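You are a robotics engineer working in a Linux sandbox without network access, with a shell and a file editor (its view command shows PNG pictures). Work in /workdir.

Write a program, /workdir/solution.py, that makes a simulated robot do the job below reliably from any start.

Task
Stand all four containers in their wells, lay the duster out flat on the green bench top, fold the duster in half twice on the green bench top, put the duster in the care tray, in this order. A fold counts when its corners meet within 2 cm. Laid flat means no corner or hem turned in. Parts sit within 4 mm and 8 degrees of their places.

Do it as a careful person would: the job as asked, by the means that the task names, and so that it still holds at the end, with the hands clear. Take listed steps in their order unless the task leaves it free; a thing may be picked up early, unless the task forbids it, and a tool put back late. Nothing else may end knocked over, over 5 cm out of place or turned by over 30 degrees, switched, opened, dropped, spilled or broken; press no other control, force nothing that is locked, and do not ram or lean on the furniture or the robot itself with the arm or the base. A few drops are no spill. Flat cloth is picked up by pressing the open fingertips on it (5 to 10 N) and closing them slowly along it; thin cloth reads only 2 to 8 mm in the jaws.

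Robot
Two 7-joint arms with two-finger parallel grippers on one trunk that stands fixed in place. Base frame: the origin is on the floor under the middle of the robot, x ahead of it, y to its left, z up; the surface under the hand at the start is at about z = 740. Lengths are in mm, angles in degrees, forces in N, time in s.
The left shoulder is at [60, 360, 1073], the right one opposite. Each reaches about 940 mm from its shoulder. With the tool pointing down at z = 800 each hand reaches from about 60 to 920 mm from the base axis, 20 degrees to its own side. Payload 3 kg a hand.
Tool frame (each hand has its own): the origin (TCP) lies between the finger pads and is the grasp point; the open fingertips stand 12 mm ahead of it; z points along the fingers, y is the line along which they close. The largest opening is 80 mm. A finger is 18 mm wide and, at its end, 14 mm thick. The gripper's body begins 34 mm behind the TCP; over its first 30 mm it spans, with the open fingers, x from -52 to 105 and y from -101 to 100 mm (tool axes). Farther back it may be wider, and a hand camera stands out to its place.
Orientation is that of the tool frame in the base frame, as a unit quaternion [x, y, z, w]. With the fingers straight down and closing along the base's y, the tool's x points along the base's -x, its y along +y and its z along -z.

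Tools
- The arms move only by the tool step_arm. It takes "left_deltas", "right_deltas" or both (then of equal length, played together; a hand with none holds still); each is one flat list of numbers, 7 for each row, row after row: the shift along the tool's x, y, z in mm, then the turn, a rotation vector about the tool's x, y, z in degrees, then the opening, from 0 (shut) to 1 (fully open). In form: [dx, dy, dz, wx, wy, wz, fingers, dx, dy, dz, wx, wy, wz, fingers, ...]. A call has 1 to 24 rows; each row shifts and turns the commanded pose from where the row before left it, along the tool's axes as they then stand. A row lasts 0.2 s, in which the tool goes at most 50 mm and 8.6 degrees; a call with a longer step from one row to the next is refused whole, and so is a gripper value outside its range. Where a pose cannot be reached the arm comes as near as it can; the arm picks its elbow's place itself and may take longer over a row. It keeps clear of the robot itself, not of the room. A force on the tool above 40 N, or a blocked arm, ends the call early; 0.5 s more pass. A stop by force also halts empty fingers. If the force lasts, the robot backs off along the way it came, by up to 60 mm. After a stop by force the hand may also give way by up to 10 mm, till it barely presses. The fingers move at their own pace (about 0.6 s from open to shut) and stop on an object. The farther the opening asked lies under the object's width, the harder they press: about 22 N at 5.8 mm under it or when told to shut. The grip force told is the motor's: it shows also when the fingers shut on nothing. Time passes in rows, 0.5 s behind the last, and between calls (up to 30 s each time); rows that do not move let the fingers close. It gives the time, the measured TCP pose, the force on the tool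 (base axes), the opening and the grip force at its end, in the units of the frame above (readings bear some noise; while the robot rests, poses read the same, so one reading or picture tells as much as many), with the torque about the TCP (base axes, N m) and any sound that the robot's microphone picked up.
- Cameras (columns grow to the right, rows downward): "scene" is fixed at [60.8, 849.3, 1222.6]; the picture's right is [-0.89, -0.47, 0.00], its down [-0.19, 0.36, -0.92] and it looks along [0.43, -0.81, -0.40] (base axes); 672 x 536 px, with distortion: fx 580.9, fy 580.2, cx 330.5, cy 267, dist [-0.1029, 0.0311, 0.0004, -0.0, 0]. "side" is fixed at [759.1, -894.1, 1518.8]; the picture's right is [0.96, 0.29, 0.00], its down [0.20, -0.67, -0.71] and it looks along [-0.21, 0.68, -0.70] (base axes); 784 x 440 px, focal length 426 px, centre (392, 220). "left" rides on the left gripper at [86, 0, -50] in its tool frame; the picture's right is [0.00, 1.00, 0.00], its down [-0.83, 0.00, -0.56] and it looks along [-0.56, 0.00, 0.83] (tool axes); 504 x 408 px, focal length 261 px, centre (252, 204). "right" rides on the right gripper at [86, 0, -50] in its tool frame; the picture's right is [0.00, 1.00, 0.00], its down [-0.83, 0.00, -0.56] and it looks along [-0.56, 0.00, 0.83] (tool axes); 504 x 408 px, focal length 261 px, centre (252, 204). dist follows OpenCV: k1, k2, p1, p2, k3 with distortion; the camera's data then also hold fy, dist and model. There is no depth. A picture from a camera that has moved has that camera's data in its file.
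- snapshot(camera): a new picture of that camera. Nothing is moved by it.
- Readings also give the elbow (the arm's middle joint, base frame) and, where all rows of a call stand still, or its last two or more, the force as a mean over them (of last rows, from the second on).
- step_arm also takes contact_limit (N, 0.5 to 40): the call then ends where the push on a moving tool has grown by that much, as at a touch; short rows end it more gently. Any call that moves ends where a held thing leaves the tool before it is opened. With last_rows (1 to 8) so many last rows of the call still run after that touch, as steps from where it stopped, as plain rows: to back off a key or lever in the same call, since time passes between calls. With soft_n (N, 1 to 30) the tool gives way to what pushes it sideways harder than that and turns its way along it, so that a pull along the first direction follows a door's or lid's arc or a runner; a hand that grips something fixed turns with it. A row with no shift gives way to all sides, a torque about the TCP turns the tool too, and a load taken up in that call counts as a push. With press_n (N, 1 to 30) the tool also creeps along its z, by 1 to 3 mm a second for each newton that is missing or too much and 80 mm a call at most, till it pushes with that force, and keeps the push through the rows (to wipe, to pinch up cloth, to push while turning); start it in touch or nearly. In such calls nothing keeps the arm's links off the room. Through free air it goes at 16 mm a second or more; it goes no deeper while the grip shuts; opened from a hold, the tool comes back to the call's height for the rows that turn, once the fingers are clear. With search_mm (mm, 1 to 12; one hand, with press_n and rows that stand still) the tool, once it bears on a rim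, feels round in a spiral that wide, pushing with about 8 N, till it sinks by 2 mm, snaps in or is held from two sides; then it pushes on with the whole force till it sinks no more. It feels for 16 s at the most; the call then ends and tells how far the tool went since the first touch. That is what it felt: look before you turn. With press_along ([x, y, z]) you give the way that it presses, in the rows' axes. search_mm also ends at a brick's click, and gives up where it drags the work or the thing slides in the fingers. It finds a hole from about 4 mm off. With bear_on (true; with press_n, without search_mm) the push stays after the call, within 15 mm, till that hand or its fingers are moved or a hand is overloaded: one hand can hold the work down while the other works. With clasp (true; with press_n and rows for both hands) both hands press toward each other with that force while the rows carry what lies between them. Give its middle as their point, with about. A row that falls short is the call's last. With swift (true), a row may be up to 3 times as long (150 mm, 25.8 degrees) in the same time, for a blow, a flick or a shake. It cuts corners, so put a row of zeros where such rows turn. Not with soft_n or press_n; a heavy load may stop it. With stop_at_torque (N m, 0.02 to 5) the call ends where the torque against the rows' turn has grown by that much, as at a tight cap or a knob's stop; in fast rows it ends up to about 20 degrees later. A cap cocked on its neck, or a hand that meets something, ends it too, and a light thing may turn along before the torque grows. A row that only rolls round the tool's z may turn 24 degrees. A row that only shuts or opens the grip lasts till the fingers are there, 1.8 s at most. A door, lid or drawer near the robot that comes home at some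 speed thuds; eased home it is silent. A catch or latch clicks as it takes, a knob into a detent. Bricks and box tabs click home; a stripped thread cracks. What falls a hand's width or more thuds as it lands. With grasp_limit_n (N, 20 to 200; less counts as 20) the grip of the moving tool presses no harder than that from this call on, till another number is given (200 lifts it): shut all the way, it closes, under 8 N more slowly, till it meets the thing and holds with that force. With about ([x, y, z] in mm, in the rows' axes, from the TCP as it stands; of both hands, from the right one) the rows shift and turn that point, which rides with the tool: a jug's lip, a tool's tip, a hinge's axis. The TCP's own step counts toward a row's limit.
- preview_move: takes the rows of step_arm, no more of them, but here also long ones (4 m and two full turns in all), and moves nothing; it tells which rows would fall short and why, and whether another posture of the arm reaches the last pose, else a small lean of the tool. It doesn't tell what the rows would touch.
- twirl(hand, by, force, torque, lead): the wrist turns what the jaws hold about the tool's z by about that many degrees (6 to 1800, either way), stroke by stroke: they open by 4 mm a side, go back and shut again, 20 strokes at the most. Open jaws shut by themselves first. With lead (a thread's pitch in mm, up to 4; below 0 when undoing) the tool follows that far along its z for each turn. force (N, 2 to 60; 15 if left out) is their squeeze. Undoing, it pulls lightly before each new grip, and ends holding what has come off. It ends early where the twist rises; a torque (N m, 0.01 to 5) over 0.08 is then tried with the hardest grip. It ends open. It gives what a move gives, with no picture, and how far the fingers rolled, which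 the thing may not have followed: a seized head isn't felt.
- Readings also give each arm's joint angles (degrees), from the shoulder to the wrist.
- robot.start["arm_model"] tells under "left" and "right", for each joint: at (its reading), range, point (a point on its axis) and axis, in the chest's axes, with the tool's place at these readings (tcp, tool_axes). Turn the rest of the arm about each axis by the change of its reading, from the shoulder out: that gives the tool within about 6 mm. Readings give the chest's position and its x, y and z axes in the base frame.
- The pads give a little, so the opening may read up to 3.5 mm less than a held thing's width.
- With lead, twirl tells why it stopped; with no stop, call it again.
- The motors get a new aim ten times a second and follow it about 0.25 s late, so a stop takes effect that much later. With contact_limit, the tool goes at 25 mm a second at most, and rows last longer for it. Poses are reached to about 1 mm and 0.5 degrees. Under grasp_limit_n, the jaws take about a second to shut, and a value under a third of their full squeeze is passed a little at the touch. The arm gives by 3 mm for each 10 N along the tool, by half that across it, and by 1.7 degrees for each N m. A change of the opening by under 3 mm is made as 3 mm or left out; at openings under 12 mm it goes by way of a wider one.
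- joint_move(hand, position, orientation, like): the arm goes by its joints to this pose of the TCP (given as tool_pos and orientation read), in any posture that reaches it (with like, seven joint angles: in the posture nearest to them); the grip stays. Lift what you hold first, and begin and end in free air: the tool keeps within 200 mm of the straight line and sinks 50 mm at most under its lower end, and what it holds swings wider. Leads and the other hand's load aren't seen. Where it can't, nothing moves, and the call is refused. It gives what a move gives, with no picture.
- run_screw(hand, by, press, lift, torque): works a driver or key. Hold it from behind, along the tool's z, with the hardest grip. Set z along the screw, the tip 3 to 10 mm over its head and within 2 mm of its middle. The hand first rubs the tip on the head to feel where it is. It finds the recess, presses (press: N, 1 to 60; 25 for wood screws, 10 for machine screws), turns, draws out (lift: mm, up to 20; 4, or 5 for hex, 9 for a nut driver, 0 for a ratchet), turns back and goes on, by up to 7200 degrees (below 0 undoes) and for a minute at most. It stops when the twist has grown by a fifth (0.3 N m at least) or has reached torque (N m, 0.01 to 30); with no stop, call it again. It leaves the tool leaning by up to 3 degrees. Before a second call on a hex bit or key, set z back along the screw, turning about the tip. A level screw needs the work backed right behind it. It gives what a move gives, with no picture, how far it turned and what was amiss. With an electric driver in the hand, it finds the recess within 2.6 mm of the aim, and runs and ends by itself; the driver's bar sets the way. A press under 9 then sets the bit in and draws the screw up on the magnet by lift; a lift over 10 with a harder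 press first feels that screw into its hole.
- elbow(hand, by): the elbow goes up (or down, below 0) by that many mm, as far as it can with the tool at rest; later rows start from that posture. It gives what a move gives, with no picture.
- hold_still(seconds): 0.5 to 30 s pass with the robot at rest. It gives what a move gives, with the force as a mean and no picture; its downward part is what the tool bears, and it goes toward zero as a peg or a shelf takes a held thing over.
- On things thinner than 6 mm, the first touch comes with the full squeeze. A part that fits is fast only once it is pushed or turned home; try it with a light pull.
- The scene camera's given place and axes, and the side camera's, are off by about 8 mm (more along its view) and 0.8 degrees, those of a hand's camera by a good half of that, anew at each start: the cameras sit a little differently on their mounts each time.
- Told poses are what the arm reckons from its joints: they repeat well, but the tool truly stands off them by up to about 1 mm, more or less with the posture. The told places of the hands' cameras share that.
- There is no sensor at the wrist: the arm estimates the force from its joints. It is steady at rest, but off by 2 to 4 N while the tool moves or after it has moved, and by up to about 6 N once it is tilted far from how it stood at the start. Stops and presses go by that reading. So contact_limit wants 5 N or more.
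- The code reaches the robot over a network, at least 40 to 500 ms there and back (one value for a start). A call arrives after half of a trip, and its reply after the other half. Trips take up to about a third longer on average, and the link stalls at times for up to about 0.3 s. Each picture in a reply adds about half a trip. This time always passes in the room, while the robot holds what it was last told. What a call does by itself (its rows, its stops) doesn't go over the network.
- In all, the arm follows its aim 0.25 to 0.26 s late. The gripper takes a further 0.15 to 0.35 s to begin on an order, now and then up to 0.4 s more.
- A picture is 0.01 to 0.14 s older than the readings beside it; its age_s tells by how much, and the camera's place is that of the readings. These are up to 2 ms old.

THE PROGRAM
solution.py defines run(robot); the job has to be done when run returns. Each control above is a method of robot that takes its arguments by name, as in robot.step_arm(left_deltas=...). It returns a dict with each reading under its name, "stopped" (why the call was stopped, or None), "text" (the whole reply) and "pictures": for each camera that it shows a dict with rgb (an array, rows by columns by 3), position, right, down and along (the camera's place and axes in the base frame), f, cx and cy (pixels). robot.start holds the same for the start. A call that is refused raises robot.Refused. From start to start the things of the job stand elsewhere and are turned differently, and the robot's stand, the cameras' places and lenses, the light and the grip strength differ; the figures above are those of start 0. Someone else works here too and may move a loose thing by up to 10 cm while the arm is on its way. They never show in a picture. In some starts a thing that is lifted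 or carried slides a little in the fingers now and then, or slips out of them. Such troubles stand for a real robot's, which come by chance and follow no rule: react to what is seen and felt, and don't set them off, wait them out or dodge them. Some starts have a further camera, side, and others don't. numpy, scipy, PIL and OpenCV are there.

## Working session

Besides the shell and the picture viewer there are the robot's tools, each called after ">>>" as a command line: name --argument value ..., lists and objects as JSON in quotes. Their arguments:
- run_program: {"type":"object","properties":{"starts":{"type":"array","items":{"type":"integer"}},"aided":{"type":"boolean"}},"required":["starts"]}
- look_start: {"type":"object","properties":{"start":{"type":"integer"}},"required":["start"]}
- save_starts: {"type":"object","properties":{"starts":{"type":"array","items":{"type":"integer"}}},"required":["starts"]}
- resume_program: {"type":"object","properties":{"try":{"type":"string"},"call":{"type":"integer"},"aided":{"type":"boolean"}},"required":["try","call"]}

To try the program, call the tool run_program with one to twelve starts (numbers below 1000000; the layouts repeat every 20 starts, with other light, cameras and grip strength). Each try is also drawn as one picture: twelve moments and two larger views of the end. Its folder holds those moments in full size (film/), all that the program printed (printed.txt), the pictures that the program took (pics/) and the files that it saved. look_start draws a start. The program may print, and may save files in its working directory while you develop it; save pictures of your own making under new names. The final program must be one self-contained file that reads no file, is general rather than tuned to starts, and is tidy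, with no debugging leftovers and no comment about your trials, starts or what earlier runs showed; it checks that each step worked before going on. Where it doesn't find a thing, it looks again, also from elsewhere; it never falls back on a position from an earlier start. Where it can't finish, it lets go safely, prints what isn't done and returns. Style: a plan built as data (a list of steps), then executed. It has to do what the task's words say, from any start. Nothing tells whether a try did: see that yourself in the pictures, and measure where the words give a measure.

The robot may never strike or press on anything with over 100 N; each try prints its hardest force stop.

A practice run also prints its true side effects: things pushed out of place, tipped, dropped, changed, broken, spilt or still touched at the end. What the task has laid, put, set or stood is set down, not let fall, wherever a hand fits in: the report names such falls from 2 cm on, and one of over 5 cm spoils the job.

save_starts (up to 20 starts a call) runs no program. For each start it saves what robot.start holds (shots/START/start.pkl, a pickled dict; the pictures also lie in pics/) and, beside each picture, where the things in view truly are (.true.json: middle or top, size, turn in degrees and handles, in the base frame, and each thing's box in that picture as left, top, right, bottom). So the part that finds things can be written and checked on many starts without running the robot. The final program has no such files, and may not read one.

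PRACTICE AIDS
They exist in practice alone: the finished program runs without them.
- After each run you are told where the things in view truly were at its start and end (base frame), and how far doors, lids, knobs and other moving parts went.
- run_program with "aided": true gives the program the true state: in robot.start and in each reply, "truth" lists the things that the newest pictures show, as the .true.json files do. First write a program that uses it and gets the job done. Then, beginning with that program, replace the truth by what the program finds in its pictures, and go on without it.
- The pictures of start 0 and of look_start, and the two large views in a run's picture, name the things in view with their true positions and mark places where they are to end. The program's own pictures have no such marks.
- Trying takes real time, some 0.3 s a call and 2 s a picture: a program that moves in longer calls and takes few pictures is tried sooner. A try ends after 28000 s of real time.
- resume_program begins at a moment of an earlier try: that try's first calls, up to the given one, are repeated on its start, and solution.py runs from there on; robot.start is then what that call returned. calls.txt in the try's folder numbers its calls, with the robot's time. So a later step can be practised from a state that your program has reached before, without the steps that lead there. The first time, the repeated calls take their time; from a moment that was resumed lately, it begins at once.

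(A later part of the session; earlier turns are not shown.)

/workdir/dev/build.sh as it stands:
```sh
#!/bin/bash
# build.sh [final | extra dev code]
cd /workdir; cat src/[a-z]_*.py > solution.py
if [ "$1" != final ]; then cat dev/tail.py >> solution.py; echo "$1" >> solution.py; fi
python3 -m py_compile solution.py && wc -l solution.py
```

```bash
cd /workdir && cat src/f_bench.py src/g_containers.py
```

```text
# ---------------------------------------------------------------- knowing the bench

def camera_pose(camera, yaw, pitch):
    rotation = attitude(yaw, pitch)
    return Pose(np.array(camera, float) - rotation.apply(CAMERA_ON_TOOL), rotation, FULL_OPENING)


class Job(Arms):
    """The arms, and what they have seen and done so far."""

    def __init__(self, robot):
        super().__init__(robot)
        self.mounts = {hand: np.zeros(6) for hand in HANDS}
        self.tints = dict.fromkeys(HANDS)
        self.front = self.end = self.tray = self.duster_at = self.packet_angle = None
        self.stowed = []
        self.chance = np.random.default_rng(0)      # varies a choice, so that a second try differs from the first

    def picture(self, hand):
        return View(self.call("snapshot", camera=hand)["pictures"][hand], self.mounts[hand], self.tints[hand])

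    def viewpoint(self, hand, xy, height=420, yaw=0):
        """A pose from which the camera has xy in the middle of its free view, from as nearly above as can be."""
        back = unit(SHOULDER[hand][:2] - xy)
        for distance in range(0, 600, 10):
            slant = np.degrees(np.arctan2(-distance * back @ towards(yaw), height))
            pose = camera_pose(at(xy + back * distance, BENCH_Z + height), yaw, slant - 22)
            if reaches(hand, pose) and pose.place[0] < self.wall - 200:
                break
        return pose

    def look(self, hand, xy, height=420):
        self.travel({hand: self.viewpoint(hand, np.array(xy, float), height)}, rest=1)
        return self.picture(hand)

    def look_with_both(self, poses):
        self.travel(poses, rest=1)
        return {hand: self.picture(hand) for hand in HANDS}

    def track_tray(self, view):
        """Update the tray's pose from this picture; gives how far it is from where it was thought to be."""
        known = self.tray
        wells = [container.well for container in CONTAINERS if container not in self.stowed]
        tray, share = fit_tray(view, known, wells)
        if share < 0.45:
            rough = rough_tray(view, (*known.middle - 330, *known.middle + 330), known.angle + np.arange(-40, 41, 4))
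            tray, share = fit_tray(view, rough, wells) if rough else (None, 0)
        if share < 0.3:
            raise Setback("the tray is not in sight")
        self.tray = tray
        return norm(tray.spot(TRAY_CORNERS) - known.spot(TRAY_CORNERS)).max()

    def see_tray(self):
        for shift in (0, 120, -120):
            try:
                view = self.look("right", self.tray.middle + [0, shift], 360)
                self.track_tray(view)
                return view
            except Setback as setback:
                trouble = setback
        raise trouble

    def see_duster(self, hand=None, z=BENCH_Z + 2):
        """The duster's outline; the camera follows it up until all of it is in the picture."""
        others = [np.array([self.front + 250, y]) for y in (self.middle_y(260), self.end - 150, self.tray.middle[1])]
        cloth = None
        for height in (420, 440, 460, 460, 460):
            looker = hand or ("left" if self.duster_at[1] > 40 else "right")
            if not hand:
                self.park(OTHER[looker])
            view = self.look(looker, self.duster_at, height)
            try:
                cloth = Cloth(view, z)
            except Setback:
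                self.duster_at = others[0]
                others = others[1:] + others[:1]
                continue
            self.duster_at = (cloth.outline.min(0) + cloth.outline.max(0)) / 2
            if cloth.whole or height == 460:
                return cloth
        raise Setback("the duster is not in sight")

    def middle_y(self, room, least=0.0):
        """Where to work: before the robot's middle, but with so much room to the tray."""
        return max(least, self.tray.spot(TRAY_CORNERS)[:, 1].max() + room)

    def well(self, container):
        return self.tray.spot(container.well[:2])

    def obstacles(self, sightings=()):
        """Points on the tray, on the containers in it, and on the sighted ones, given as (container, sighting)."""
        rim = np.linspace(TRAY_CORNERS, np.roll(TRAY_CORNERS, 1, 0), 50).reshape(-1, 2)
        block = np.stack(np.meshgrid(np.arange(80, 150, 8), np.arange(-120, 121, 8)), -1).reshape(-1, 2)
        return np.vstack([at(self.tray.spot(np.vstack([rim, rim * 0.93, block])), TRAY_TOP),
                          *(surface(container, at(self.well(container), TRAY_FLOOR), UP) for container in self.stowed),
                          *(surface(container, seen.foot, seen.axis) for container, seen in sightings)])

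    def clearance(self, pose, obstacles):
        """How far the fingers and the gripper's body stay from the obstacles, and the body from bench and wall."""
        inner = pose.opening / 2
        boxes = np.array([BODY, [[-9, inner, -34], [9, inner + 18, FINGERTIP]], [[-9, -inner - 18, -34], [9, -inner, FINGERTIP]]])
        local = pose.attitude.inv().apply(obstacles - pose.place)
        gaps = norm(np.maximum(np.maximum(boxes[:, :1] - local, local - boxes[:, 1:]), 0))
        corners = pose.place + pose.attitude.apply(list(product(*BODY.T)))
        return min(gaps.min(), self.wall - 8 - corners[:, 0].max(), corners[:, 2].min() - BENCH_Z)

    def let_go(self):
        """Set down whatever the hands hold, gently, and take them out of the way."""
        self.play({hand: [self.pose(hand)] * 5 for hand in HANDS})
        holding = [hand for hand in HANDS if self.holds(hand)]
        cloth = [hand for hand in holding if self.width(hand) < 12]
        if cloth:
            self.put_down_duster(cloth)
        for hand in set(holding) - set(cloth):
            self.touch(hand, at([0, 0], BENCH_Z + 14 - self.place(hand)[2]))
            self.play(self.tracks({hand: [Pose(opening=min(self.width(hand) + 24, FULL_OPENING))]}, 30, 2))
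        for hand in HANDS:
            self.park(hand)

    def put_down_duster(self, hands):
        """Lower the duster that these hands hold, well onto the bench if it hangs, and let it go."""
        middle = np.mean([self.place(hand) for hand in hands], 0)
        safe = np.clip(middle[:2], [self.front + 150, self.middle_y(200, -np.inf)], [self.front + 300, self.end - 200])
        shift = at(safe - middle[:2], 0) * (middle[2] > BENCH_Z + 130)
        ways = {hand: [Pose(self.place(hand) + shift), Pose(at(self.place(hand) + shift, min(self.place(hand)[2], TRAY_TOP + 20))),
                       Pose(opening=FULL_OPENING)] for hand in hands}
        self.play(self.tracks(ways, 30, 3))
        self.rise(hands, 150)


def survey(job):
    """Find the bench's edges and the tray, and learn from several views of them how the hand cameras sit."""
    views = job.look_with_both({hand: camera_pose([400, SIDE[hand] * 260, 1160], 0, -22) for hand in HANDS})
    bench = np.vstack([bench_pixels(view) for view in views.values()])
    if len(bench) < 20000:
        raise Setback("the bench is not in sight")
    front, end = np.percentile(bench[:, 0], 0.2), np.percentile(bench[:, 1], 99.8)

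    views = job.look_with_both({hand: job.viewpoint(hand, np.array([front + 220, y])) for hand, y in (("left", end - 200), ("right", -330))})
    job.tints = {hand: view.tint for hand, view in views.items()}
    job.wall = np.percentile(bench_pixels(views["left"])[:, 0], 99.7)
    tray = rough_tray(views["right"], (front - 30, -800, job.wall, 100), range(-24, 25, 4))
    if tray is None:
        raise Setback("the tray is not in sight")
    tray = fit_tray(views["right"], tray, [container.well for container in CONTAINERS])[0]

    lanes = {"left": max(end - 140, 200), "right": min(tray.middle[1] + 60, -200)}
    shots = [views]
    for inward, z, yaw in SURVEY_VIEWS:
        shots.append(job.look_with_both({hand: camera_pose([min(front + inward, 720 if yaw < 0 else 620), y, z], -SIDE[hand] * yaw, -22)
                                         for hand, y in lanes.items()}))
    fits = {hand: fit_mount([views[hand] for views in shots], front, end, tray) for hand in HANDS}
    job.mounts = {hand: fit[0] for hand, fit in fits.items()}
    job.front, job.end = np.mean([fit[1] for fit in fits.values()]), fits["left"][2]
    job.tray = tray
    job.track_tray(shots[0]["right"])
    job.duster_at = np.array([job.front + 250, job.middle_y(200)])


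# ---------------------------------------------------------------- standing the containers in their wells

@dataclass
class Grasp:
    hand: str
    pose: Pose
    width: float
    landing: Rotation       # the hand's attitude, but for its yaw, when it sets the container down
    stands: bool            # whether the container will stand then
    merit: float

    @property
    def upright(self):
        return self.stands and self.landing.apply(-UP)[2] > 0.999


def at_ease(hand, pose):
    """Whether the arm gets there without stretching, folding up or twisting its wrist to the stop."""
    wrist = pose.place - pose.attitude.apply([0, 0, WRIST])
    return (380 < norm(wrist - SHOULDER[hand]) < WRIST_REACH - 10 and wrist[0] > 200 and SIDE[hand] * wrist[1] > -290
            and abs(yaw_of(hand, pose.attitude) - YAW_MIDDLE[hand]) < 140)


def merit(job, hand, pose, obstacles):
    """How good a pose is to come down to from above; -inf if it will not do."""
    if not (at_ease(hand, pose) and at_ease(hand, pose.shifted(UP * HOVER))):
        return -np.inf
    room = min(job.clearance(pose.shifted(UP * height), obstacles) for height in (0, 30, 60))
    return min(room, 20) - abs(yaw_of(hand, pose.attitude) - YAW_MIDDLE[hand] / 2) / 40 if room > 4 else -np.inf


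def standing_grips(container, seen):
    """(pose, width, landing attitude, stands then, bonus) for a container that stands."""
    width = 2 * container.slice(container.grip_height - FINGERTIP, container.height).radius
    for pitch, yaw in product((0, 12, 21, 29), range(0, 360, 15)):
        yield Pose(seen.foot + UP * container.grip_height, attitude(yaw, pitch), width + 24), width, attitude(0, pitch), True, -pitch


def lying_grips(container, seen):
    """The same for one that lies: a grip that will stand it up, and others that can only move it."""
    width, level, yaw = 2 * container.radius, seen.foot[2] - container.radius, heading(seen.axis)
    pitch, along, height = container.lying_grip
    yield Pose(at(seen.foot + seen.axis * along, level + height), attitude(yaw, pitch), width + 24), width, attitude(0, pitch + 90), True, 40
    fingertips = list(product((-9, 9), (-width / 2 - 22, width / 2 + 22), [FINGERTIP]))
    for half, pitch, roll, along in product((0, 180), (-26, -14, 0, 9, 18), (-16, -8, 0, 8, 16), (18, 30, 42)):
        landing = attitude(0, pitch) * turn("x", roll)
        back = max(2.5 - container.radius - landing.apply(fingertips)[:, 2].min(), 0) / landing.apply(-UP)[2]
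        rotation = turn("z", yaw + half) * landing
        if back < 9:
            pose = Pose(seen.foot + seen.axis * along - rotation.apply(UP * back), rotation, width + 16)
            yield pose, width, landing, False, -np.hypot(pitch, roll) - abs(along - 30) / 3


def grasps(job, container, scene):
    """The ways to take hold of a container that keep clear of everything else, the best first."""
    seen = scene[container]
    obstacles = job.obstacles(item for item in scene.items() if item[0] != container)
    body = surface(container, seen.foot, seen.axis)
    found = [Grasp(hand, pose, *rest, bonus + merit(job, hand, pose, obstacles) + 12 * (hand == "right") + job.chance.uniform(0, 1))
             for pose, *rest, bonus in (standing_grips if seen.stands else lying_grips)(container, seen)
             if rest[-1] or job.clearance(pose, body) > 2 for hand in HANDS]
    return sorted((grasp for grasp in found if grasp.merit > -np.inf), key=lambda grasp: -grasp.merit)


def sight(job, view, container):
    """The container in this picture, on the bench or in the tray's bed, but not mistaken for one in a well."""
    seen = find_container(view, container)
    if seen and job.tray.distance(seen.foot) == 0:
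        seen = find_container(view, container, TRAY_FLOOR)
    if seen and any(norm(job.well(other) - seen.foot[:2]) < 30 for other in job.stowed):
        return None
    return seen


def see_containers(job, wanted):
    """Where the containers that are still out stand or lie, and the pictures that this took."""
    missing = [container for container in CONTAINERS if container not in job.stowed]
    scene, views = {}, []
    middle, edge = job.middle_y(200), job.end - 200
    for hand, inward, y in (("left", 250, edge), ("left", 100, edge), ("right", 250, middle), ("left", 420, edge),
                            ("right", 200, job.tray.middle[1]), ("right", 420, middle), ("right", 80, middle)):
        job.park(OTHER[hand])
        views.append(job.look(hand, [job.front + inward, y], 440))
        for container in missing:
            seen = sight(job, views[-1], container)
            if seen and (container not in scene or seen.match > scene[container].match):
                scene[container] = seen
        sure = [container for container in scene if scene[container].match > 0.65]
        if wanted in sure and (len(sure) == len(missing) or len(views) > 2):
            break
    if wanted not in scene:
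        raise Setback(f"the {wanted.name} is not in sight")
    return scene, views


def can_stand_up(job, container, seen, obstacles):
    """Whether a hand can right the container that lies so, even if it should lie a little askew."""
    poses = [next(lying_grips(container, replace(seen, axis=turn("z", skew).apply(seen.axis))))[0] for skew in (-12, 12)]
    return any(all(merit(job, hand, pose, obstacles) > 4 for pose in poses) for hand in HANDS)


def set_down_pose(job, grasp, container, scene, views):
    """A hand pose that leaves the container on a free piece of bench, handy for the right hand."""
    seen, hand = scene[container], grasp.hand
    others = [item for item in scene.items() if item[0] != container]
    obstacles = job.obstacles(others)
    foot_in_hand, axis_in_hand = grasp.pose.attitude.inv().apply([seen.foot - grasp.pose.place, seen.axis])
    spots = np.array(list(product(np.arange(job.front + 70, job.wall - 130, 20), np.arange(-200, job.end - 70, 20))))
    ring = np.array([radius * towards(angle) for radius in (0, 20, 38, 55) for angle in range(0, 360, 30)])
    free = np.zeros(len(spots))
    for view in views:
        pixels = view.project(at(spots[:, None] + ring, BENCH_Z))
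        free = np.maximum(free, ((view.sample(view.masks["bench"], pixels) > 0.5) & view.shows(pixels)).mean(1))
    gap = np.min([job.tray.distance(spots)] + [norm(spots - other.foot[:2]) for _, other in others], 0)
    stretch = np.maximum(norm(spots - SHOULDER["right"][:2]) - 680, 0)
    worth = 600 * free + np.minimum(gap, 140) - stretch - norm(spots - [job.front + 170, 50]) / 10
    for spot in spots[np.argsort(-worth)][:min(250, np.sum((free > 0.95) & (gap > 50)))]:
        poses = []
        for yaw in range(0, 360, 15):
            rotation = turn("z", yaw) * grasp.landing
            axis, fingers = rotation.apply([axis_in_hand, UP])
            foot = at(spot, BENCH_Z) if grasp.stands else at(spot, BENCH_Z + container.radius) - axis * 30
            outward = fingers[2] < -0.94 or unit(fingers[:2]) @ unit(spot - SHOULDER[hand][:2]) > 0.5
            if outward and (grasp.stands or can_stand_up(job, container, Sighting(foot, axis, 1), obstacles)):
                poses.append(Pose(foot - rotation.apply(foot_in_hand), rotation, grasp.pose.opening))
        merits = [merit(job, hand, pose, obstacles) for pose in poses]
        if max(merits, default=-np.inf) > -np.inf:
            return poses[np.argmax(merits)]
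    return None


def shift(job, container, options, scene, views):
    """Move the container to a free piece of bench, standing it up if the grip allows."""
    for grasp in options[:6]:
        pose = set_down_pose(job, grasp, container, scene, views)
        if pose:
            pick_up(job, grasp, container, scene[container])
            set_down(job, grasp.hand, container, pose)
            return
    raise Setback(f"there is no free place for the {container.name}")


def pick_up(job, grasp, container, seen):
    """Look again from just above, take hold and lift.

    Gives the pose in which the hand closed, and where the camera saw the container's foot then, in tool axes.
    """
    hand = grasp.hand
    job.park(OTHER[hand])
    job.travel({hand: grasp.pose.shifted(UP * HOVER)}, rest=1)
    close = sight(job, job.picture(hand), container)
    if close is None or norm(close.foot - seen.foot) > 20 or close.axis @ seen.axis < 0.95:
        raise Setback(f"the {container.name} is not where it was")
    swing = turn("z", 0 if seen.stands else heading(close.axis) - heading(seen.axis))
    pose = Pose(close.foot + swing.apply(grasp.pose.place - seen.foot), swing * grasp.pose.attitude, grasp.pose.opening)
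    job.go(hand, pose.shifted(UP * 65), step=30)
    if job.touch(hand, pose.place - job.place(hand), 9) and norm(job.place(hand) - pose.place) > 5:
        raise Setback(f"something is in the way of the {container.name}")
    job.go(hand, Pose(opening=0), rest=1)
    if abs(job.width(hand) - grasp.width) > 4:
        job.go(hand, Pose(opening=pose.opening), rest=2)
        raise Setback(f"the fingers missed the {container.name}")
    foot, closed = close.foot, job.pose(hand)
    if close.stands:
        foot = at(fit_container(job.picture(hand), container, lambda xy: (at(xy, foot[2]), UP), foot[:2], [2, 2], FOOT)[0], foot[2])
    job.go(hand, Pose(at(pose.place, CARRY_Z + container.grip_height)), step=25)
    return pose, closed.attitude.inv().apply(foot - closed.place)


def let_off(job, hand, opening, height):
    """Open the fingers, turn them a little in case the container clings to a pad, and rise to this height."""
    job.go(hand, Pose(opening=opening), rest=3)
    pose = job.pose(hand)
    job.go(hand, Pose(pose.place - UP, turn("z", 12) * pose.attitude), pose, rest=1)
    job.go(hand, Pose(at(pose.place, height)), step=30, rest=1)


def clings(view, container):
    return view.masks[container.colour][FINGER_ROW + 20:, 130:-130].mean() > 0.03


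def set_down(job, hand, container, pose):
    for _ in range(3):
        job.travel({hand: replace(pose.shifted(UP * HOVER), opening=0)}, job.place(hand)[2])
        job.go(hand, Pose(pose.place + UP * 25), step=30, rest=1)
        job.touch(hand, -UP * 29)
        let_off(job, hand, pose.opening, pose.place[2] + HOVER)
        if not clings(job.picture(hand), container):
            return
        job.go(hand, Pose(opening=0), rest=2)
    raise Setback(f"the {container.name} clings to the fingers")


def held_foot(job, view, container, seat):
    """Where the foot of the container in the right hand is; it may have slid since it sat at seat."""
    hand = job.pose("right")
    foot, axis = hand.place + hand.attitude.apply(seat), hand.attitude.apply(-UP)
    slid, match = fit_container(view, container, lambda slid: (foot - axis * slid[0], axis), [0], [8], FOOT)
    if match < 0.5:
        raise Setback(f"the {container.name} does not sit right in the fingers")
    return foot - axis * slid[0]


def insert(job, container, seat):
    """Bring the container over its well, aim by a picture that shows both, and feel it down to the bottom."""
    for _ in range(3):
        above = Pose(at(job.well(container), CARRY_Z + container.grip_height), attitude(job.tray.angle + 90), 0)
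        job.travel({"right": above}, above.place[2], rest=1)
        view = job.picture("right")
        if job.track_tray(view) < 10:
            break
    for height in (30, 12, 12):
        offset = at(job.well(container), TRAY_TOP + height) - held_foot(job, view, container, seat)
        aim = Pose(job.place("right") + offset, above.attitude)
        job.go("right", aim, step=25, rest=2)
        if norm(offset[:2]) < 5 and height < 30:
            break
        view = job.picture("right")
        job.track_tray(view)
    bottom = aim.place[2] - height - (TRAY_TOP - TRAY_FLOOR)
    job.touch("right", at(aim.place, bottom - 6) - job.place("right"))
    if job.place("right")[2] > bottom + 6:
        job.play({"right": [job.pose("right")] * 6}, press_n=8, search_mm=5)
        if job.place("right")[2] < bottom + 16:
            job.play({"right": [job.pose("right")] * 8}, press_n=8, soft_n=3)
    if job.place("right")[2] > bottom + 6 or not job.holds("right"):
        job.go("right", Pose(at(job.place("right"), above.place[2])), step=25)
        raise Setback(f"the {container.name} did not go into its well")
    let_off(job, "right", job.width("right") + 17, above.place[2])
    view = job.picture("right")
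    if clings(view, container):
        job.go("right", Pose(opening=0), rest=2)
        raise Setback(f"the {container.name} clings to the fingers")
    if not stands_in_well(job, view, container):
        raise Setback(f"the {container.name} is not seen in its well")


def stands_in_well(job, view, container):
    showing = container.slice(TRAY_TOP - TRAY_FLOOR, container.height)
    return colour_match(view, showing, at(job.well(container), TRAY_FLOOR + job.tray.lift), UP) > 0.4


def stow(job, container):
    """Stand one container in its well; first right it, bring it near or move a neighbour away, as needed."""
    for _ in range(6):
        scene, views = see_containers(job, container)
        distances = {other: norm(seen.foot - scene[container].foot) for other, seen in scene.items()}
        nearest = sorted((other for other in scene if distances[other] < 200), key=distances.get)
        taken, options = next(((other, options) for other in nearest if (options := grasps(job, other, scene))), (None, None))
        if taken is None:
            raise Setback(f"there is no room to take the {container.name}")
        direct = [grasp for grasp in options if grasp.hand == "right" and grasp.upright]
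        if taken == container and direct:
            break
        shift(job, taken, options, scene, views)
    else:
        raise Setback(f"the {container.name} could not be brought within reach")

    origin, seat = pick_up(job, direct[0], container, scene[container])
    for tries_left in (2, 1, 0):
        try:
            insert(job, container, seat)
            break
        except Setback:
            if not job.holds("right"):
                raise
            if not tries_left:
                set_down(job, "right", container, origin)
                raise
    job.stowed.append(container)
```

```bash
cd /workdir && cat src/h_duster.py src/i_plan.py; dev/build.sh "LIMIT=4200; MAXSB=8"
```

```text
# ---------------------------------------------------------------- laying the duster flat

def pinch_pose(job, hand, spot, ridge):
    z = BENCH_Z + (20 if job.tray.distance(spot) > 0 else 36)
    return leaning(hand, Pose(at(spot, z), attitude(wrap(heading(ridge), -65 * SIDE[hand], 180)), PINCH_OPENING))


def can_pinch(job, spots):
    """Whether the hands reach these pinches nearly upright, on the bench, and close clear of the tray."""
    obstacles = job.obstacles()
    for hand, (spot, ridge) in spots.items():
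        pose = pinch_pose(job, hand, spot, ridge)
        fingers = spot + np.outer((-1, 1), across(ridge) * (PINCH_OPENING / 2 + 4))
        if (pose.attitude.apply(-UP)[2] < 0.99 or SIDE[hand] * spot[1] < -250 or fingers[:, 0].min() < job.front
                or fingers[:, 1].max() > job.end
                or min(job.clearance(replace(pose, opening=opening), obstacles) for opening in (0, 32, PINCH_OPENING)) < 8):
            return False
    return True


def pinch(job, spots):
    """Pinch up a ridge of cloth with each hand, hand -> (spot, direction of the ridge), and lift it a little."""
    if not can_pinch(job, spots):
        raise Setback("there is no room to pinch the duster there")
    poses = {hand: pinch_pose(job, hand, *spot) for hand, spot in spots.items()}
    job.travel({hand: leaning(hand, pose.shifted(UP * HOVER)) for hand, pose in poses.items()})
    job.move({hand: [pose.shifted(UP * 15), pose] for hand, pose in poses.items()}, step=30, rest=1)
    job.shut_pressing(spots, 8)
    job.rise(spots, 24, step=8)
    keep_hold(job, spots)


def keep_hold(job, hands):
    if not all(job.holds(hand) for hand in hands):
        raise Setback("the duster is not between the fingers")


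def release(job, hands):
    job.move({hand: [Pose(opening=FULL_OPENING)] for hand in hands}, rest=2, slack=np.inf)
    job.rise(hands, HOVER, step=25)


def abreast(middle, span, z, angle=0, tilt=0, lean=0):
    """Both hands side by side, their cameras outward; tilt swings the fingers ahead, lean toward each other."""
    return {hand: leaning(hand, Pose(at(middle + towards(angle + 90) * SIDE[hand] * span / 2, z),
                                     turn("z", angle) * turn("y", -tilt) * attitude(-90 * SIDE[hand], lean))) for hand in HANDS}


def move_abreast(job, stations, **options):
    job.move({hand: [station[hand] for station in stations] for hand in HANDS}, **options)


def trail(job, hand):
    """Let the duster hang from one hand and draw it out along the bench, so that its lowest corner trails."""
    side, x = SIDE[hand], job.front + 120
    y = side * max(360 - np.sqrt(735 ** 2 - (x - 60) ** 2), -250, job.middle_y(60, -np.inf) if hand == "left" else -250)
    end = np.array([x + 60, min(y + side * 450, job.end - 40)])
    near_tray = job.tray.distance(end) < 70
    if job.tray.distance(end) < 130:
        end[0] = min(end[0], job.well(CONTAINERS[-1])[0] - 145)
    rotation, start = attitude(-90 * side), job.place(hand)
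    job.go(hand, Pose(at(start, 950)), leaning(hand, Pose(at([x, (start[1] + y) / 2], 1130), rotation)),
           leaning(hand, Pose(at([x, y], 1165), rotation)), step=35, rest=2, slack=60)
    keep_hold(job, [hand])
    way = [[x + 5, y + side * 30, 1130], at(end - [10, side * 70], 808 if near_tray else 800), at(end, 800 if near_tray else 785)]
    job.go(hand, *(leaning(hand, Pose(np.array(place), rotation)) for place in way), step=25, slack=20)
    keep_hold(job, [hand])
    job.duster_at = end - [40, side * 200]
    return Cloth(job.look(OTHER[hand], end - [40, side * 310]))


def lay(job, way):
    """Hang the duster between the hands and draw it over the bench, away from the robot (way 1) or toward it (-1)."""
    span = norm(job.place("left") - job.place("right")) - 3
    hem = np.array([job.front + (30 if way < 0 else CLOTH_SIDE + np.interp(job.front, (400, 490), (50, 28))), job.middle_y(260)])

    def stations(*stops):
        return [abreast(hem - [way * behind, 0], span, BENCH_Z + height) for behind, height in stops]

    job.rise(HANDS, 100)
    move_abreast(job, stations((370, 295)), step=30, rest=3, slack=40)
    keep_hold(job, HANDS)
    move_abreast(job, stations((345, 270), (140, 65), (105, 45)), step=22, rest=1)
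    move_abreast(job, stations((107, 32), (115, 18)), step=5, rest=1)
    job.duster_at = hem - [way * CLOTH_SIDE / 2, 0]


def smooth_off(job, way):
    """Pull the held hem out along the bench, and stroke the pinched ridges flat while letting go."""
    for force, rows, slide, openings in ((5, 8, (3, 7), (0, 0)), (6, 11, (2, 8), (0, 72))):
        shares = np.interp(range(rows), slide, (0, 1))
        job.play({hand: [replace(job.pose(hand).shifted([way * 40 * share, 0, 0]), opening=np.interp(share, (0, 1), openings))
                         for share in shares] for hand in HANDS}, press_n=force)
    release(job, HANDS)


def slide(job, start, end, grips, z, force):
    """Slide the duster under open fingertips from one (middle, angle) to another; grips: hand -> (offset, yaw) on it."""
    def pose(hand, share):
        middle, angle = (old + (new - old) * share for old, new in zip(start, end))
        offset, yaw = grips[hand]
        return Pose(at(middle, z) + turn("z", angle).apply(at(offset, 0)), attitude(angle + yaw), PINCH_OPENING)

    if min(job.clearance(pose(hand, share), job.obstacles()) for hand in grips for share in (0, 0.5, 1)) < 8:
        raise Setback("there is no room to slide the duster")
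    job.travel({hand: leaning(hand, pose(hand, 0).shifted(UP * 90)) for hand in grips})
    job.move({hand: [pose(hand, 0)] for hand in grips}, step=35, rest=1)
    job.play({hand: [pose(hand, share) for share in np.interp(range(24), (7, 23), (0, 1))] for hand in grips}, press_n=force)
    job.rise(grips, 90)
    job.duster_at = end[0]


def hem_grips(job, cloth, hems):
    """Where both hands take the first of these hems that runs across the bench, and which way to lay the duster then."""
    for first, second in hems:
        along = unit(second - first)
        inward = across(along) * np.sign(across(along) @ (cloth.middle - first)) * (PINCH_OPENING / 2 + 8)
        ends = sorted((first + along * 14 + inward, second - along * 14 + inward), key=lambda spot: -spot[1])
        spots = {hand: pinch for hand, spot in zip(HANDS, ends) for pinch in cloth.pinches(spot, along, 24)}
        if abs(along[1]) > 0.5 and len(spots) == 2 and can_pinch(job, spots):
            return spots, -np.sign(inward[0])
    return None


def turn_across(job, cloth, hem):
    """Slide the duster to the free middle of the bench, turned so that this hem runs across it."""
    askew = wrap(heading(hem[1] - hem[0]), 90, 180) - 90
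    by = -np.sign(askew) * max(abs(askew) - 15, 0)
    side = towards(90 - by / 2)
    for radius in range(120, 90, -5):
        fingers = cloth.middle + np.array([radius * side * sign + across(side) * 34 * way for sign in (1, -1) for way in (1, -1)])
        if cloth.depth(fingers).min() > 4:
            break
    grips = {hand: (SIDE[hand] * side * radius, -by / 2 - SIDE[hand] * 90) for hand in HANDS}
    slide(job, (cloth.middle, 0), (np.array([job.front + 185, job.middle_y(260)]), by), grips, BENCH_Z + 22, 5)


def tip_grip(job, cloth, tips):
    """A hand and where it pinches the duster, at the first of these tips that has room for it."""
    for tip in tips:
        for hand, pinch in product(HANDS, cloth.tip_pinches(tip)[:4]):
            if can_pinch(job, {hand: pinch}):
                return hand, pinch
    raise Setback("there is no room to pinch the duster")


def side_grip(job, cloth, hand):
    """Where the other hand takes a hem well beside the corner that trails; None unless the diagonal is drawn out."""
    reach = norm(cloth.outline - job.place(hand)[:2])
    corner = min(cloth.corners(), key=lambda k: -reach[k], default=None)
    if corner is None or reach[corner] < 345 or cloth.skew()[corner] > 30:
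        return None
    for run in sorted((cloth.straight_run(corner, way) for way in (1, -1)), key=len, reverse=True):
        along, length = unit(run[-1] - run[0]), norm(run[-1] - run[0])
        inward = across(along) * np.sign(across(along) @ (cloth.middle - run[0]))
        for pinch in cloth.pinches(run[0] + along * np.clip(length - 50, 80, 170) + inward * 13, inward, 14):
            if length > 115 and can_pinch(job, {OTHER[hand]: pinch}):
                return pinch
    return None


def bring_out_hem(job, cloth):
    """Hang the duster from one tip after another until it hangs from a corner, then lay it out from there and from a hem."""
    reach = norm(cloth.outline - cloth.middle)
    for _ in range(4):
        reach += job.chance.normal(0, 25, 2) @ unit(cloth.outline - cloth.middle).T
        reach[cloth.corners()] += np.maximum(50 - cloth.skew()[cloth.corners()], 10)
        hand, spot = tip_grip(job, cloth, cloth.outline[np.argsort(-reach)[np.r_[0, 1:len(reach):6]]])
        job.park(OTHER[hand])
        pinch(job, {hand: spot})
        cloth = trail(job, hand)
        spot = side_grip(job, cloth, hand)
        if spot:
            pinch(job, {OTHER[hand]: spot})
            lay(job, 1)
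            release(job, HANDS)
            return
        reach = norm(cloth.outline - job.place(hand)[:2])
        release(job, [hand])


def flatten(job):
    """Lay the duster out from a hem until it is a full square; bring a hem out first wherever none shows."""
    best, idle = 0, 0
    for _ in range(15):
        cloth = job.see_duster()
        if cloth.lies_flat():
            return
        share, hems = cloth.area / CLOTH_SIDE ** 2, cloth.hems()
        best, idle = max(best, share), 0 if share > best + 0.05 else idle + 1
        if not hems or share < 0.42 or idle > (4 if share > 0.7 else 2):
            bring_out_hem(job, cloth)
            best = 0
        elif grips := hem_grips(job, cloth, hems):
            pinch(job, grips[0])
            lay(job, grips[1])
            smooth_off(job, grips[1])
        else:
            turn_across(job, cloth, hems[0])
    raise Setback("the duster will not lie flat")


# ---------------------------------------------------------------- folding the duster

def see_strip(job):
    cloth = job.see_duster()
    for box in (cloth.box(0), cloth.box(90)):
        if box.measures(CLOTH_SIDE, CLOTH_SIDE / 2, 7) and box.stray < 9 and box.blunt < 9:
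            return box
    raise Unfolded("the duster is not neatly folded in half")


def see_packet(job, z=BENCH_Z + 4):
    box = job.see_duster("right", z).box(job.packet_angle)
    if not (box.measures(CLOTH_SIDE / 2 + 2, CLOTH_SIDE / 2 + 2, 13) and box.stray < 11 and box.blunt < 14):
        raise Unfolded("the duster is not neatly folded in four")
    return box


def fold_in_half(job):
    """Lift the duster by its middle line, let both halves hang over the bench's edge, and draw them back onto it."""
    cloth = job.see_duster()
    if not cloth.lies_flat():
        raise Unfolded("the duster no longer lies flat")
    near_right, far_right, far_left, near_left = cloth.box(0).corners
    ends = {"left": (near_left + far_left) / 2, "right": (near_right + far_right) / 2}
    ridge = unit(ends["left"] - ends["right"])
    pinch(job, {hand: (ends[hand] - ridge * SIDE[hand] * 13, ridge) for hand in HANDS})
    span, y = norm(job.place("left") - job.place("right")), job.middle_y(260)

    def stations(*stops):
        return [abreast(np.array([job.front + inward, y]), span, BENCH_Z + height) for inward, height in stops]

    job.rise(HANDS, BENCH_Z + 177 - job.place("left")[2])
    move_abreast(job, stations((-35, 177), (-35, 117)), step=30, rest=1)
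    keep_hold(job, HANDS)
    move_abreast(job, stations((75, 107), (175, 38), (215, 22)), step=25, rest=1)
    job.move({hand: [Pose(opening=36)] for hand in HANDS}, rest=1)
    move_abreast(job, stations((227, 70)), step=15)
    job.duster_at = np.array([job.front + 140, y])
    see_strip(job)


def scoop(job, hands, tip_height):
    """Take the hems that overhang the bench's edge, with one finger under them; hands: hand -> (y, upright attitude)."""
    tilt = turn("y", -SCOOP_TILT)

    def pose(hand, inward, height, width=FULL_OPENING, opening=FULL_OPENING):
        lower_fingertip = np.array([job.front + inward, hands[hand][0], BENCH_Z + height])
        return Pose(lower_fingertip + tilt.apply([width / 2, 0, FINGERTIP]), tilt * hands[hand][1], opening)

    job.move({hand: [Pose(np.array([job.front + 10, y, BENCH_Z + 110]), rotation, FULL_OPENING),
                     pose(hand, -35, 50), pose(hand, -35, -19)] for hand, (y, rotation) in hands.items()}, step=30, rest=1)
    job.move({hand: [pose(hand, -17, -19), pose(hand, -3, 2), pose(hand, 1, tip_height)] for hand in hands}, step=6, rest=1)
    for _ in range(3):
        width, rows = min(job.width(hand) for hand in hands), np.arange(11)
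        closing = list(zip(np.interp(rows, (1, 9), (width, 3)), np.interp(rows, (-1, 7), (width, 0))))
        if not job.play({hand: [pose(hand, 1, tip_height, *widths) for widths in closing] for hand in hands}):
            break
    keep_hold(job, hands)


def line_up_strip(job):
    """Turn the strip to point away from the robot, its open side to the left and its near end over the edge."""
    for _ in range(5):
        box, y = see_strip(job), job.middle_y(190)
        overhang = job.front - box.corners[[0, 3], 0].mean()
        if abs(box.angle) < 2.5 and abs(overhang - STRIP_OVERHANG) < 3 and abs(box.middle[1] - y) < 30:
            return box
        grips = {hand: (SIDE[hand] * np.array([110, 52]), -180 * (hand == "left")) for hand in HANDS}
        goal = np.array([job.front + box.lengths.mean() / 2 - STRIP_OVERHANG, y])
        slide(job, (box.middle, box.angle), (goal, 0), grips, BENCH_Z + 19, 5)
    raise Setback("the folded duster could not be lined up")


def fold_again(job):
    """Take the strip's near end with both hands, carry it over, and lay it on the far end."""
    near_right, far_right, far_left, near_left = line_up_strip(job).corners
    y, span = (near_left[1] + near_right[1]) / 2, 134

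    def stations(*stops):
        return [abreast(np.array([job.front + inward, y]), span, BENCH_Z + height, tilt=tilt, lean=8) for inward, height, tilt in stops]

    job.travel(abreast(np.array([job.front + 60, y]), 320, BENCH_Z + 160, lean=8))
    scoop(job, {hand: (y + SIDE[hand] * span / 2, attitude(-90 * SIDE[hand], 8)) for hand in HANDS}, 7)
    move_abreast(job, stations((10, 75, 15), (55, 110, 10), (135, 120, 0), (166, 110, 0), (196, 92, 0)), step=20, rest=1)
    keep_hold(job, HANDS)

    corners = {}
    for hand in HANDS:
        cloth = Cloth(job.picture(hand), BENCH_Z + 3)
        corners[hand] = cloth.farthest(cloth.outline @ [1, SIDE[hand]] - 1000 * (cloth.outline[:, 0] < job.place(hand)[0] + 30))
    hem = corners["left"] - corners["right"]
    angle = heading(hem) - 90
    if abs(norm(hem) - CLOTH_SIDE / 2) > 20 or abs(angle) > 15:
        raise Unfolded("the duster's far end does not lie straight")
    middle = (corners["left"] + corners["right"]) / 2
    move_abreast(job, [abreast(middle - towards(angle) * short, span, BENCH_Z + height, angle, lean=8)
                       for short, height in ((61, 75), (39, 48), (31, 30))], step=15, rest=1)
    job.move({hand: [Pose(opening=FULL_OPENING)] for hand in HANDS}, rest=3)
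    job.rise(HANDS, 90, step=20)
    move_abreast(job, [abreast(np.array([job.front + 160, y]), 320, BENCH_Z + 160, lean=8)])
    job.park("left")
    job.duster_at, job.packet_angle = middle - [CLOTH_SIDE / 4, 0], 0
    see_packet(job)


def line_up_packet(job):
    """Turn the folded duster so that the side with all four hems overhangs the bench's edge."""
    for _ in range(5):
        box, y = see_packet(job), job.middle_y(220)
        overhang = job.front - box.corners[[2, 3], 0].mean()
        if abs(box.angle - 90) < 4 and abs(overhang - PACKET_OVERHANG) < 3.5 and abs(box.middle[1] - y) < 30:
            return box
        goal = np.array([job.front + box.widths.mean() / 2 - PACKET_OVERHANG, y])
        slide(job, (box.middle, box.angle), (goal, 90), {"right": (np.zeros(2), -90)}, BENCH_Z + 24, 4)
        job.packet_angle = 90
    raise Setback("the folded duster could not be lined up")


def lay_in_tray(job):
    """Take the folded duster by its hems, draw it over the tray's rim and let it down on the bed."""
    job.park("left")
    job.see_tray()
    box, offset = line_up_packet(job), 30
    y, upright = box.corners[[2, 3], 1].mean() + offset, attitude(-90)
    job.travel({"right": Pose(np.array([job.front + 10, y, BENCH_Z + 120]), upright, FULL_OPENING)})
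    scoop(job, {"right": (y, upright)}, 10)

    def pose(xy, height, angle, tilt=SCOOP_TILT):
        return Pose(at(xy, BENCH_Z + height), turn("z", angle) * turn("y", -tilt) * upright)

    def over_tray(sideways, height, tilt=SCOOP_TILT):
        return pose(job.tray.spot(TRAY_BED + [-offset, sideways]), height, job.tray.angle + 90, tilt)

    job.go("right", pose([job.front, y], 60, 0), pose([job.front + 20, y - 40], 85, 25), pose([job.front + 80, y - 120], 95, 65),
           over_tray(160, 95), over_tray(0, 85), over_tray(-40, 60), over_tray(-55, 38, 15), step=20, rest=1)
    keep_hold(job, ["right"])
    job.go("right", Pose(opening=56), rest=2)
    job.rise(["right"], 100, step=20)
    job.see_tray()
    job.duster_at = job.tray.spot(TRAY_BED)
    box = see_packet(job, TRAY_FLOOR + 4)
    if abs(job.tray.local(box.corners) - TRAY_BED).max() > TRAY_BED_HALF:
        raise Unfolded("the duster does not lie within the tray")


def withdraw(job):
    view = job.see_tray()
    astray = [container.name for container in CONTAINERS if not stands_in_well(job, view, container)]
    for hand in HANDS:
        job.park(hand)
    if astray:
        raise Setback("not seen in the wells: " + ", ".join(astray))


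# ---------------------------------------------------------------- the plan

@dataclass(frozen=True)
class Step:
    what: str
    do: Callable            # does the step and checks it; raises Setback if it did not work
    tries: int = 4


FLATTEN = Step("lay the duster flat", flatten, 30)
PLAN = [
    Step("survey the bench", survey, 2),
    *(Step(f"stand the {container.name} in its well", partial(stow, container=container), 6) for container in CONTAINERS),
    FLATTEN,
    Step("fold the duster in half", fold_in_half, 6),
    Step("fold the duster in half again", fold_again, 6),
    Step("put the duster in the tray", lay_in_tray, 5),
    Step("check the wells and take the hands away", withdraw, 1),
]


def run(robot):
    job, setbacks, index = Job(robot), Counter(), 0
    while index < len(PLAN):
        step = PLAN[index]
        try:
            step.do(job)
            print(f"done: {step.what}")
            index += 1
        except (Setback, robot.Refused) as trouble:
            print(f"setback in '{step.what}': {trouble}")
            with suppress(Setback, robot.Refused):
                job.let_go()
            setbacks[step] += 1
            if setbacks[step] >= step.tries:
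                print("not done: " + "; ".join(step.what for step in PLAN[index:]))
                return
            if isinstance(trouble, Unfolded):
                index = PLAN.index(FLATTEN)
1705 solution.py
```

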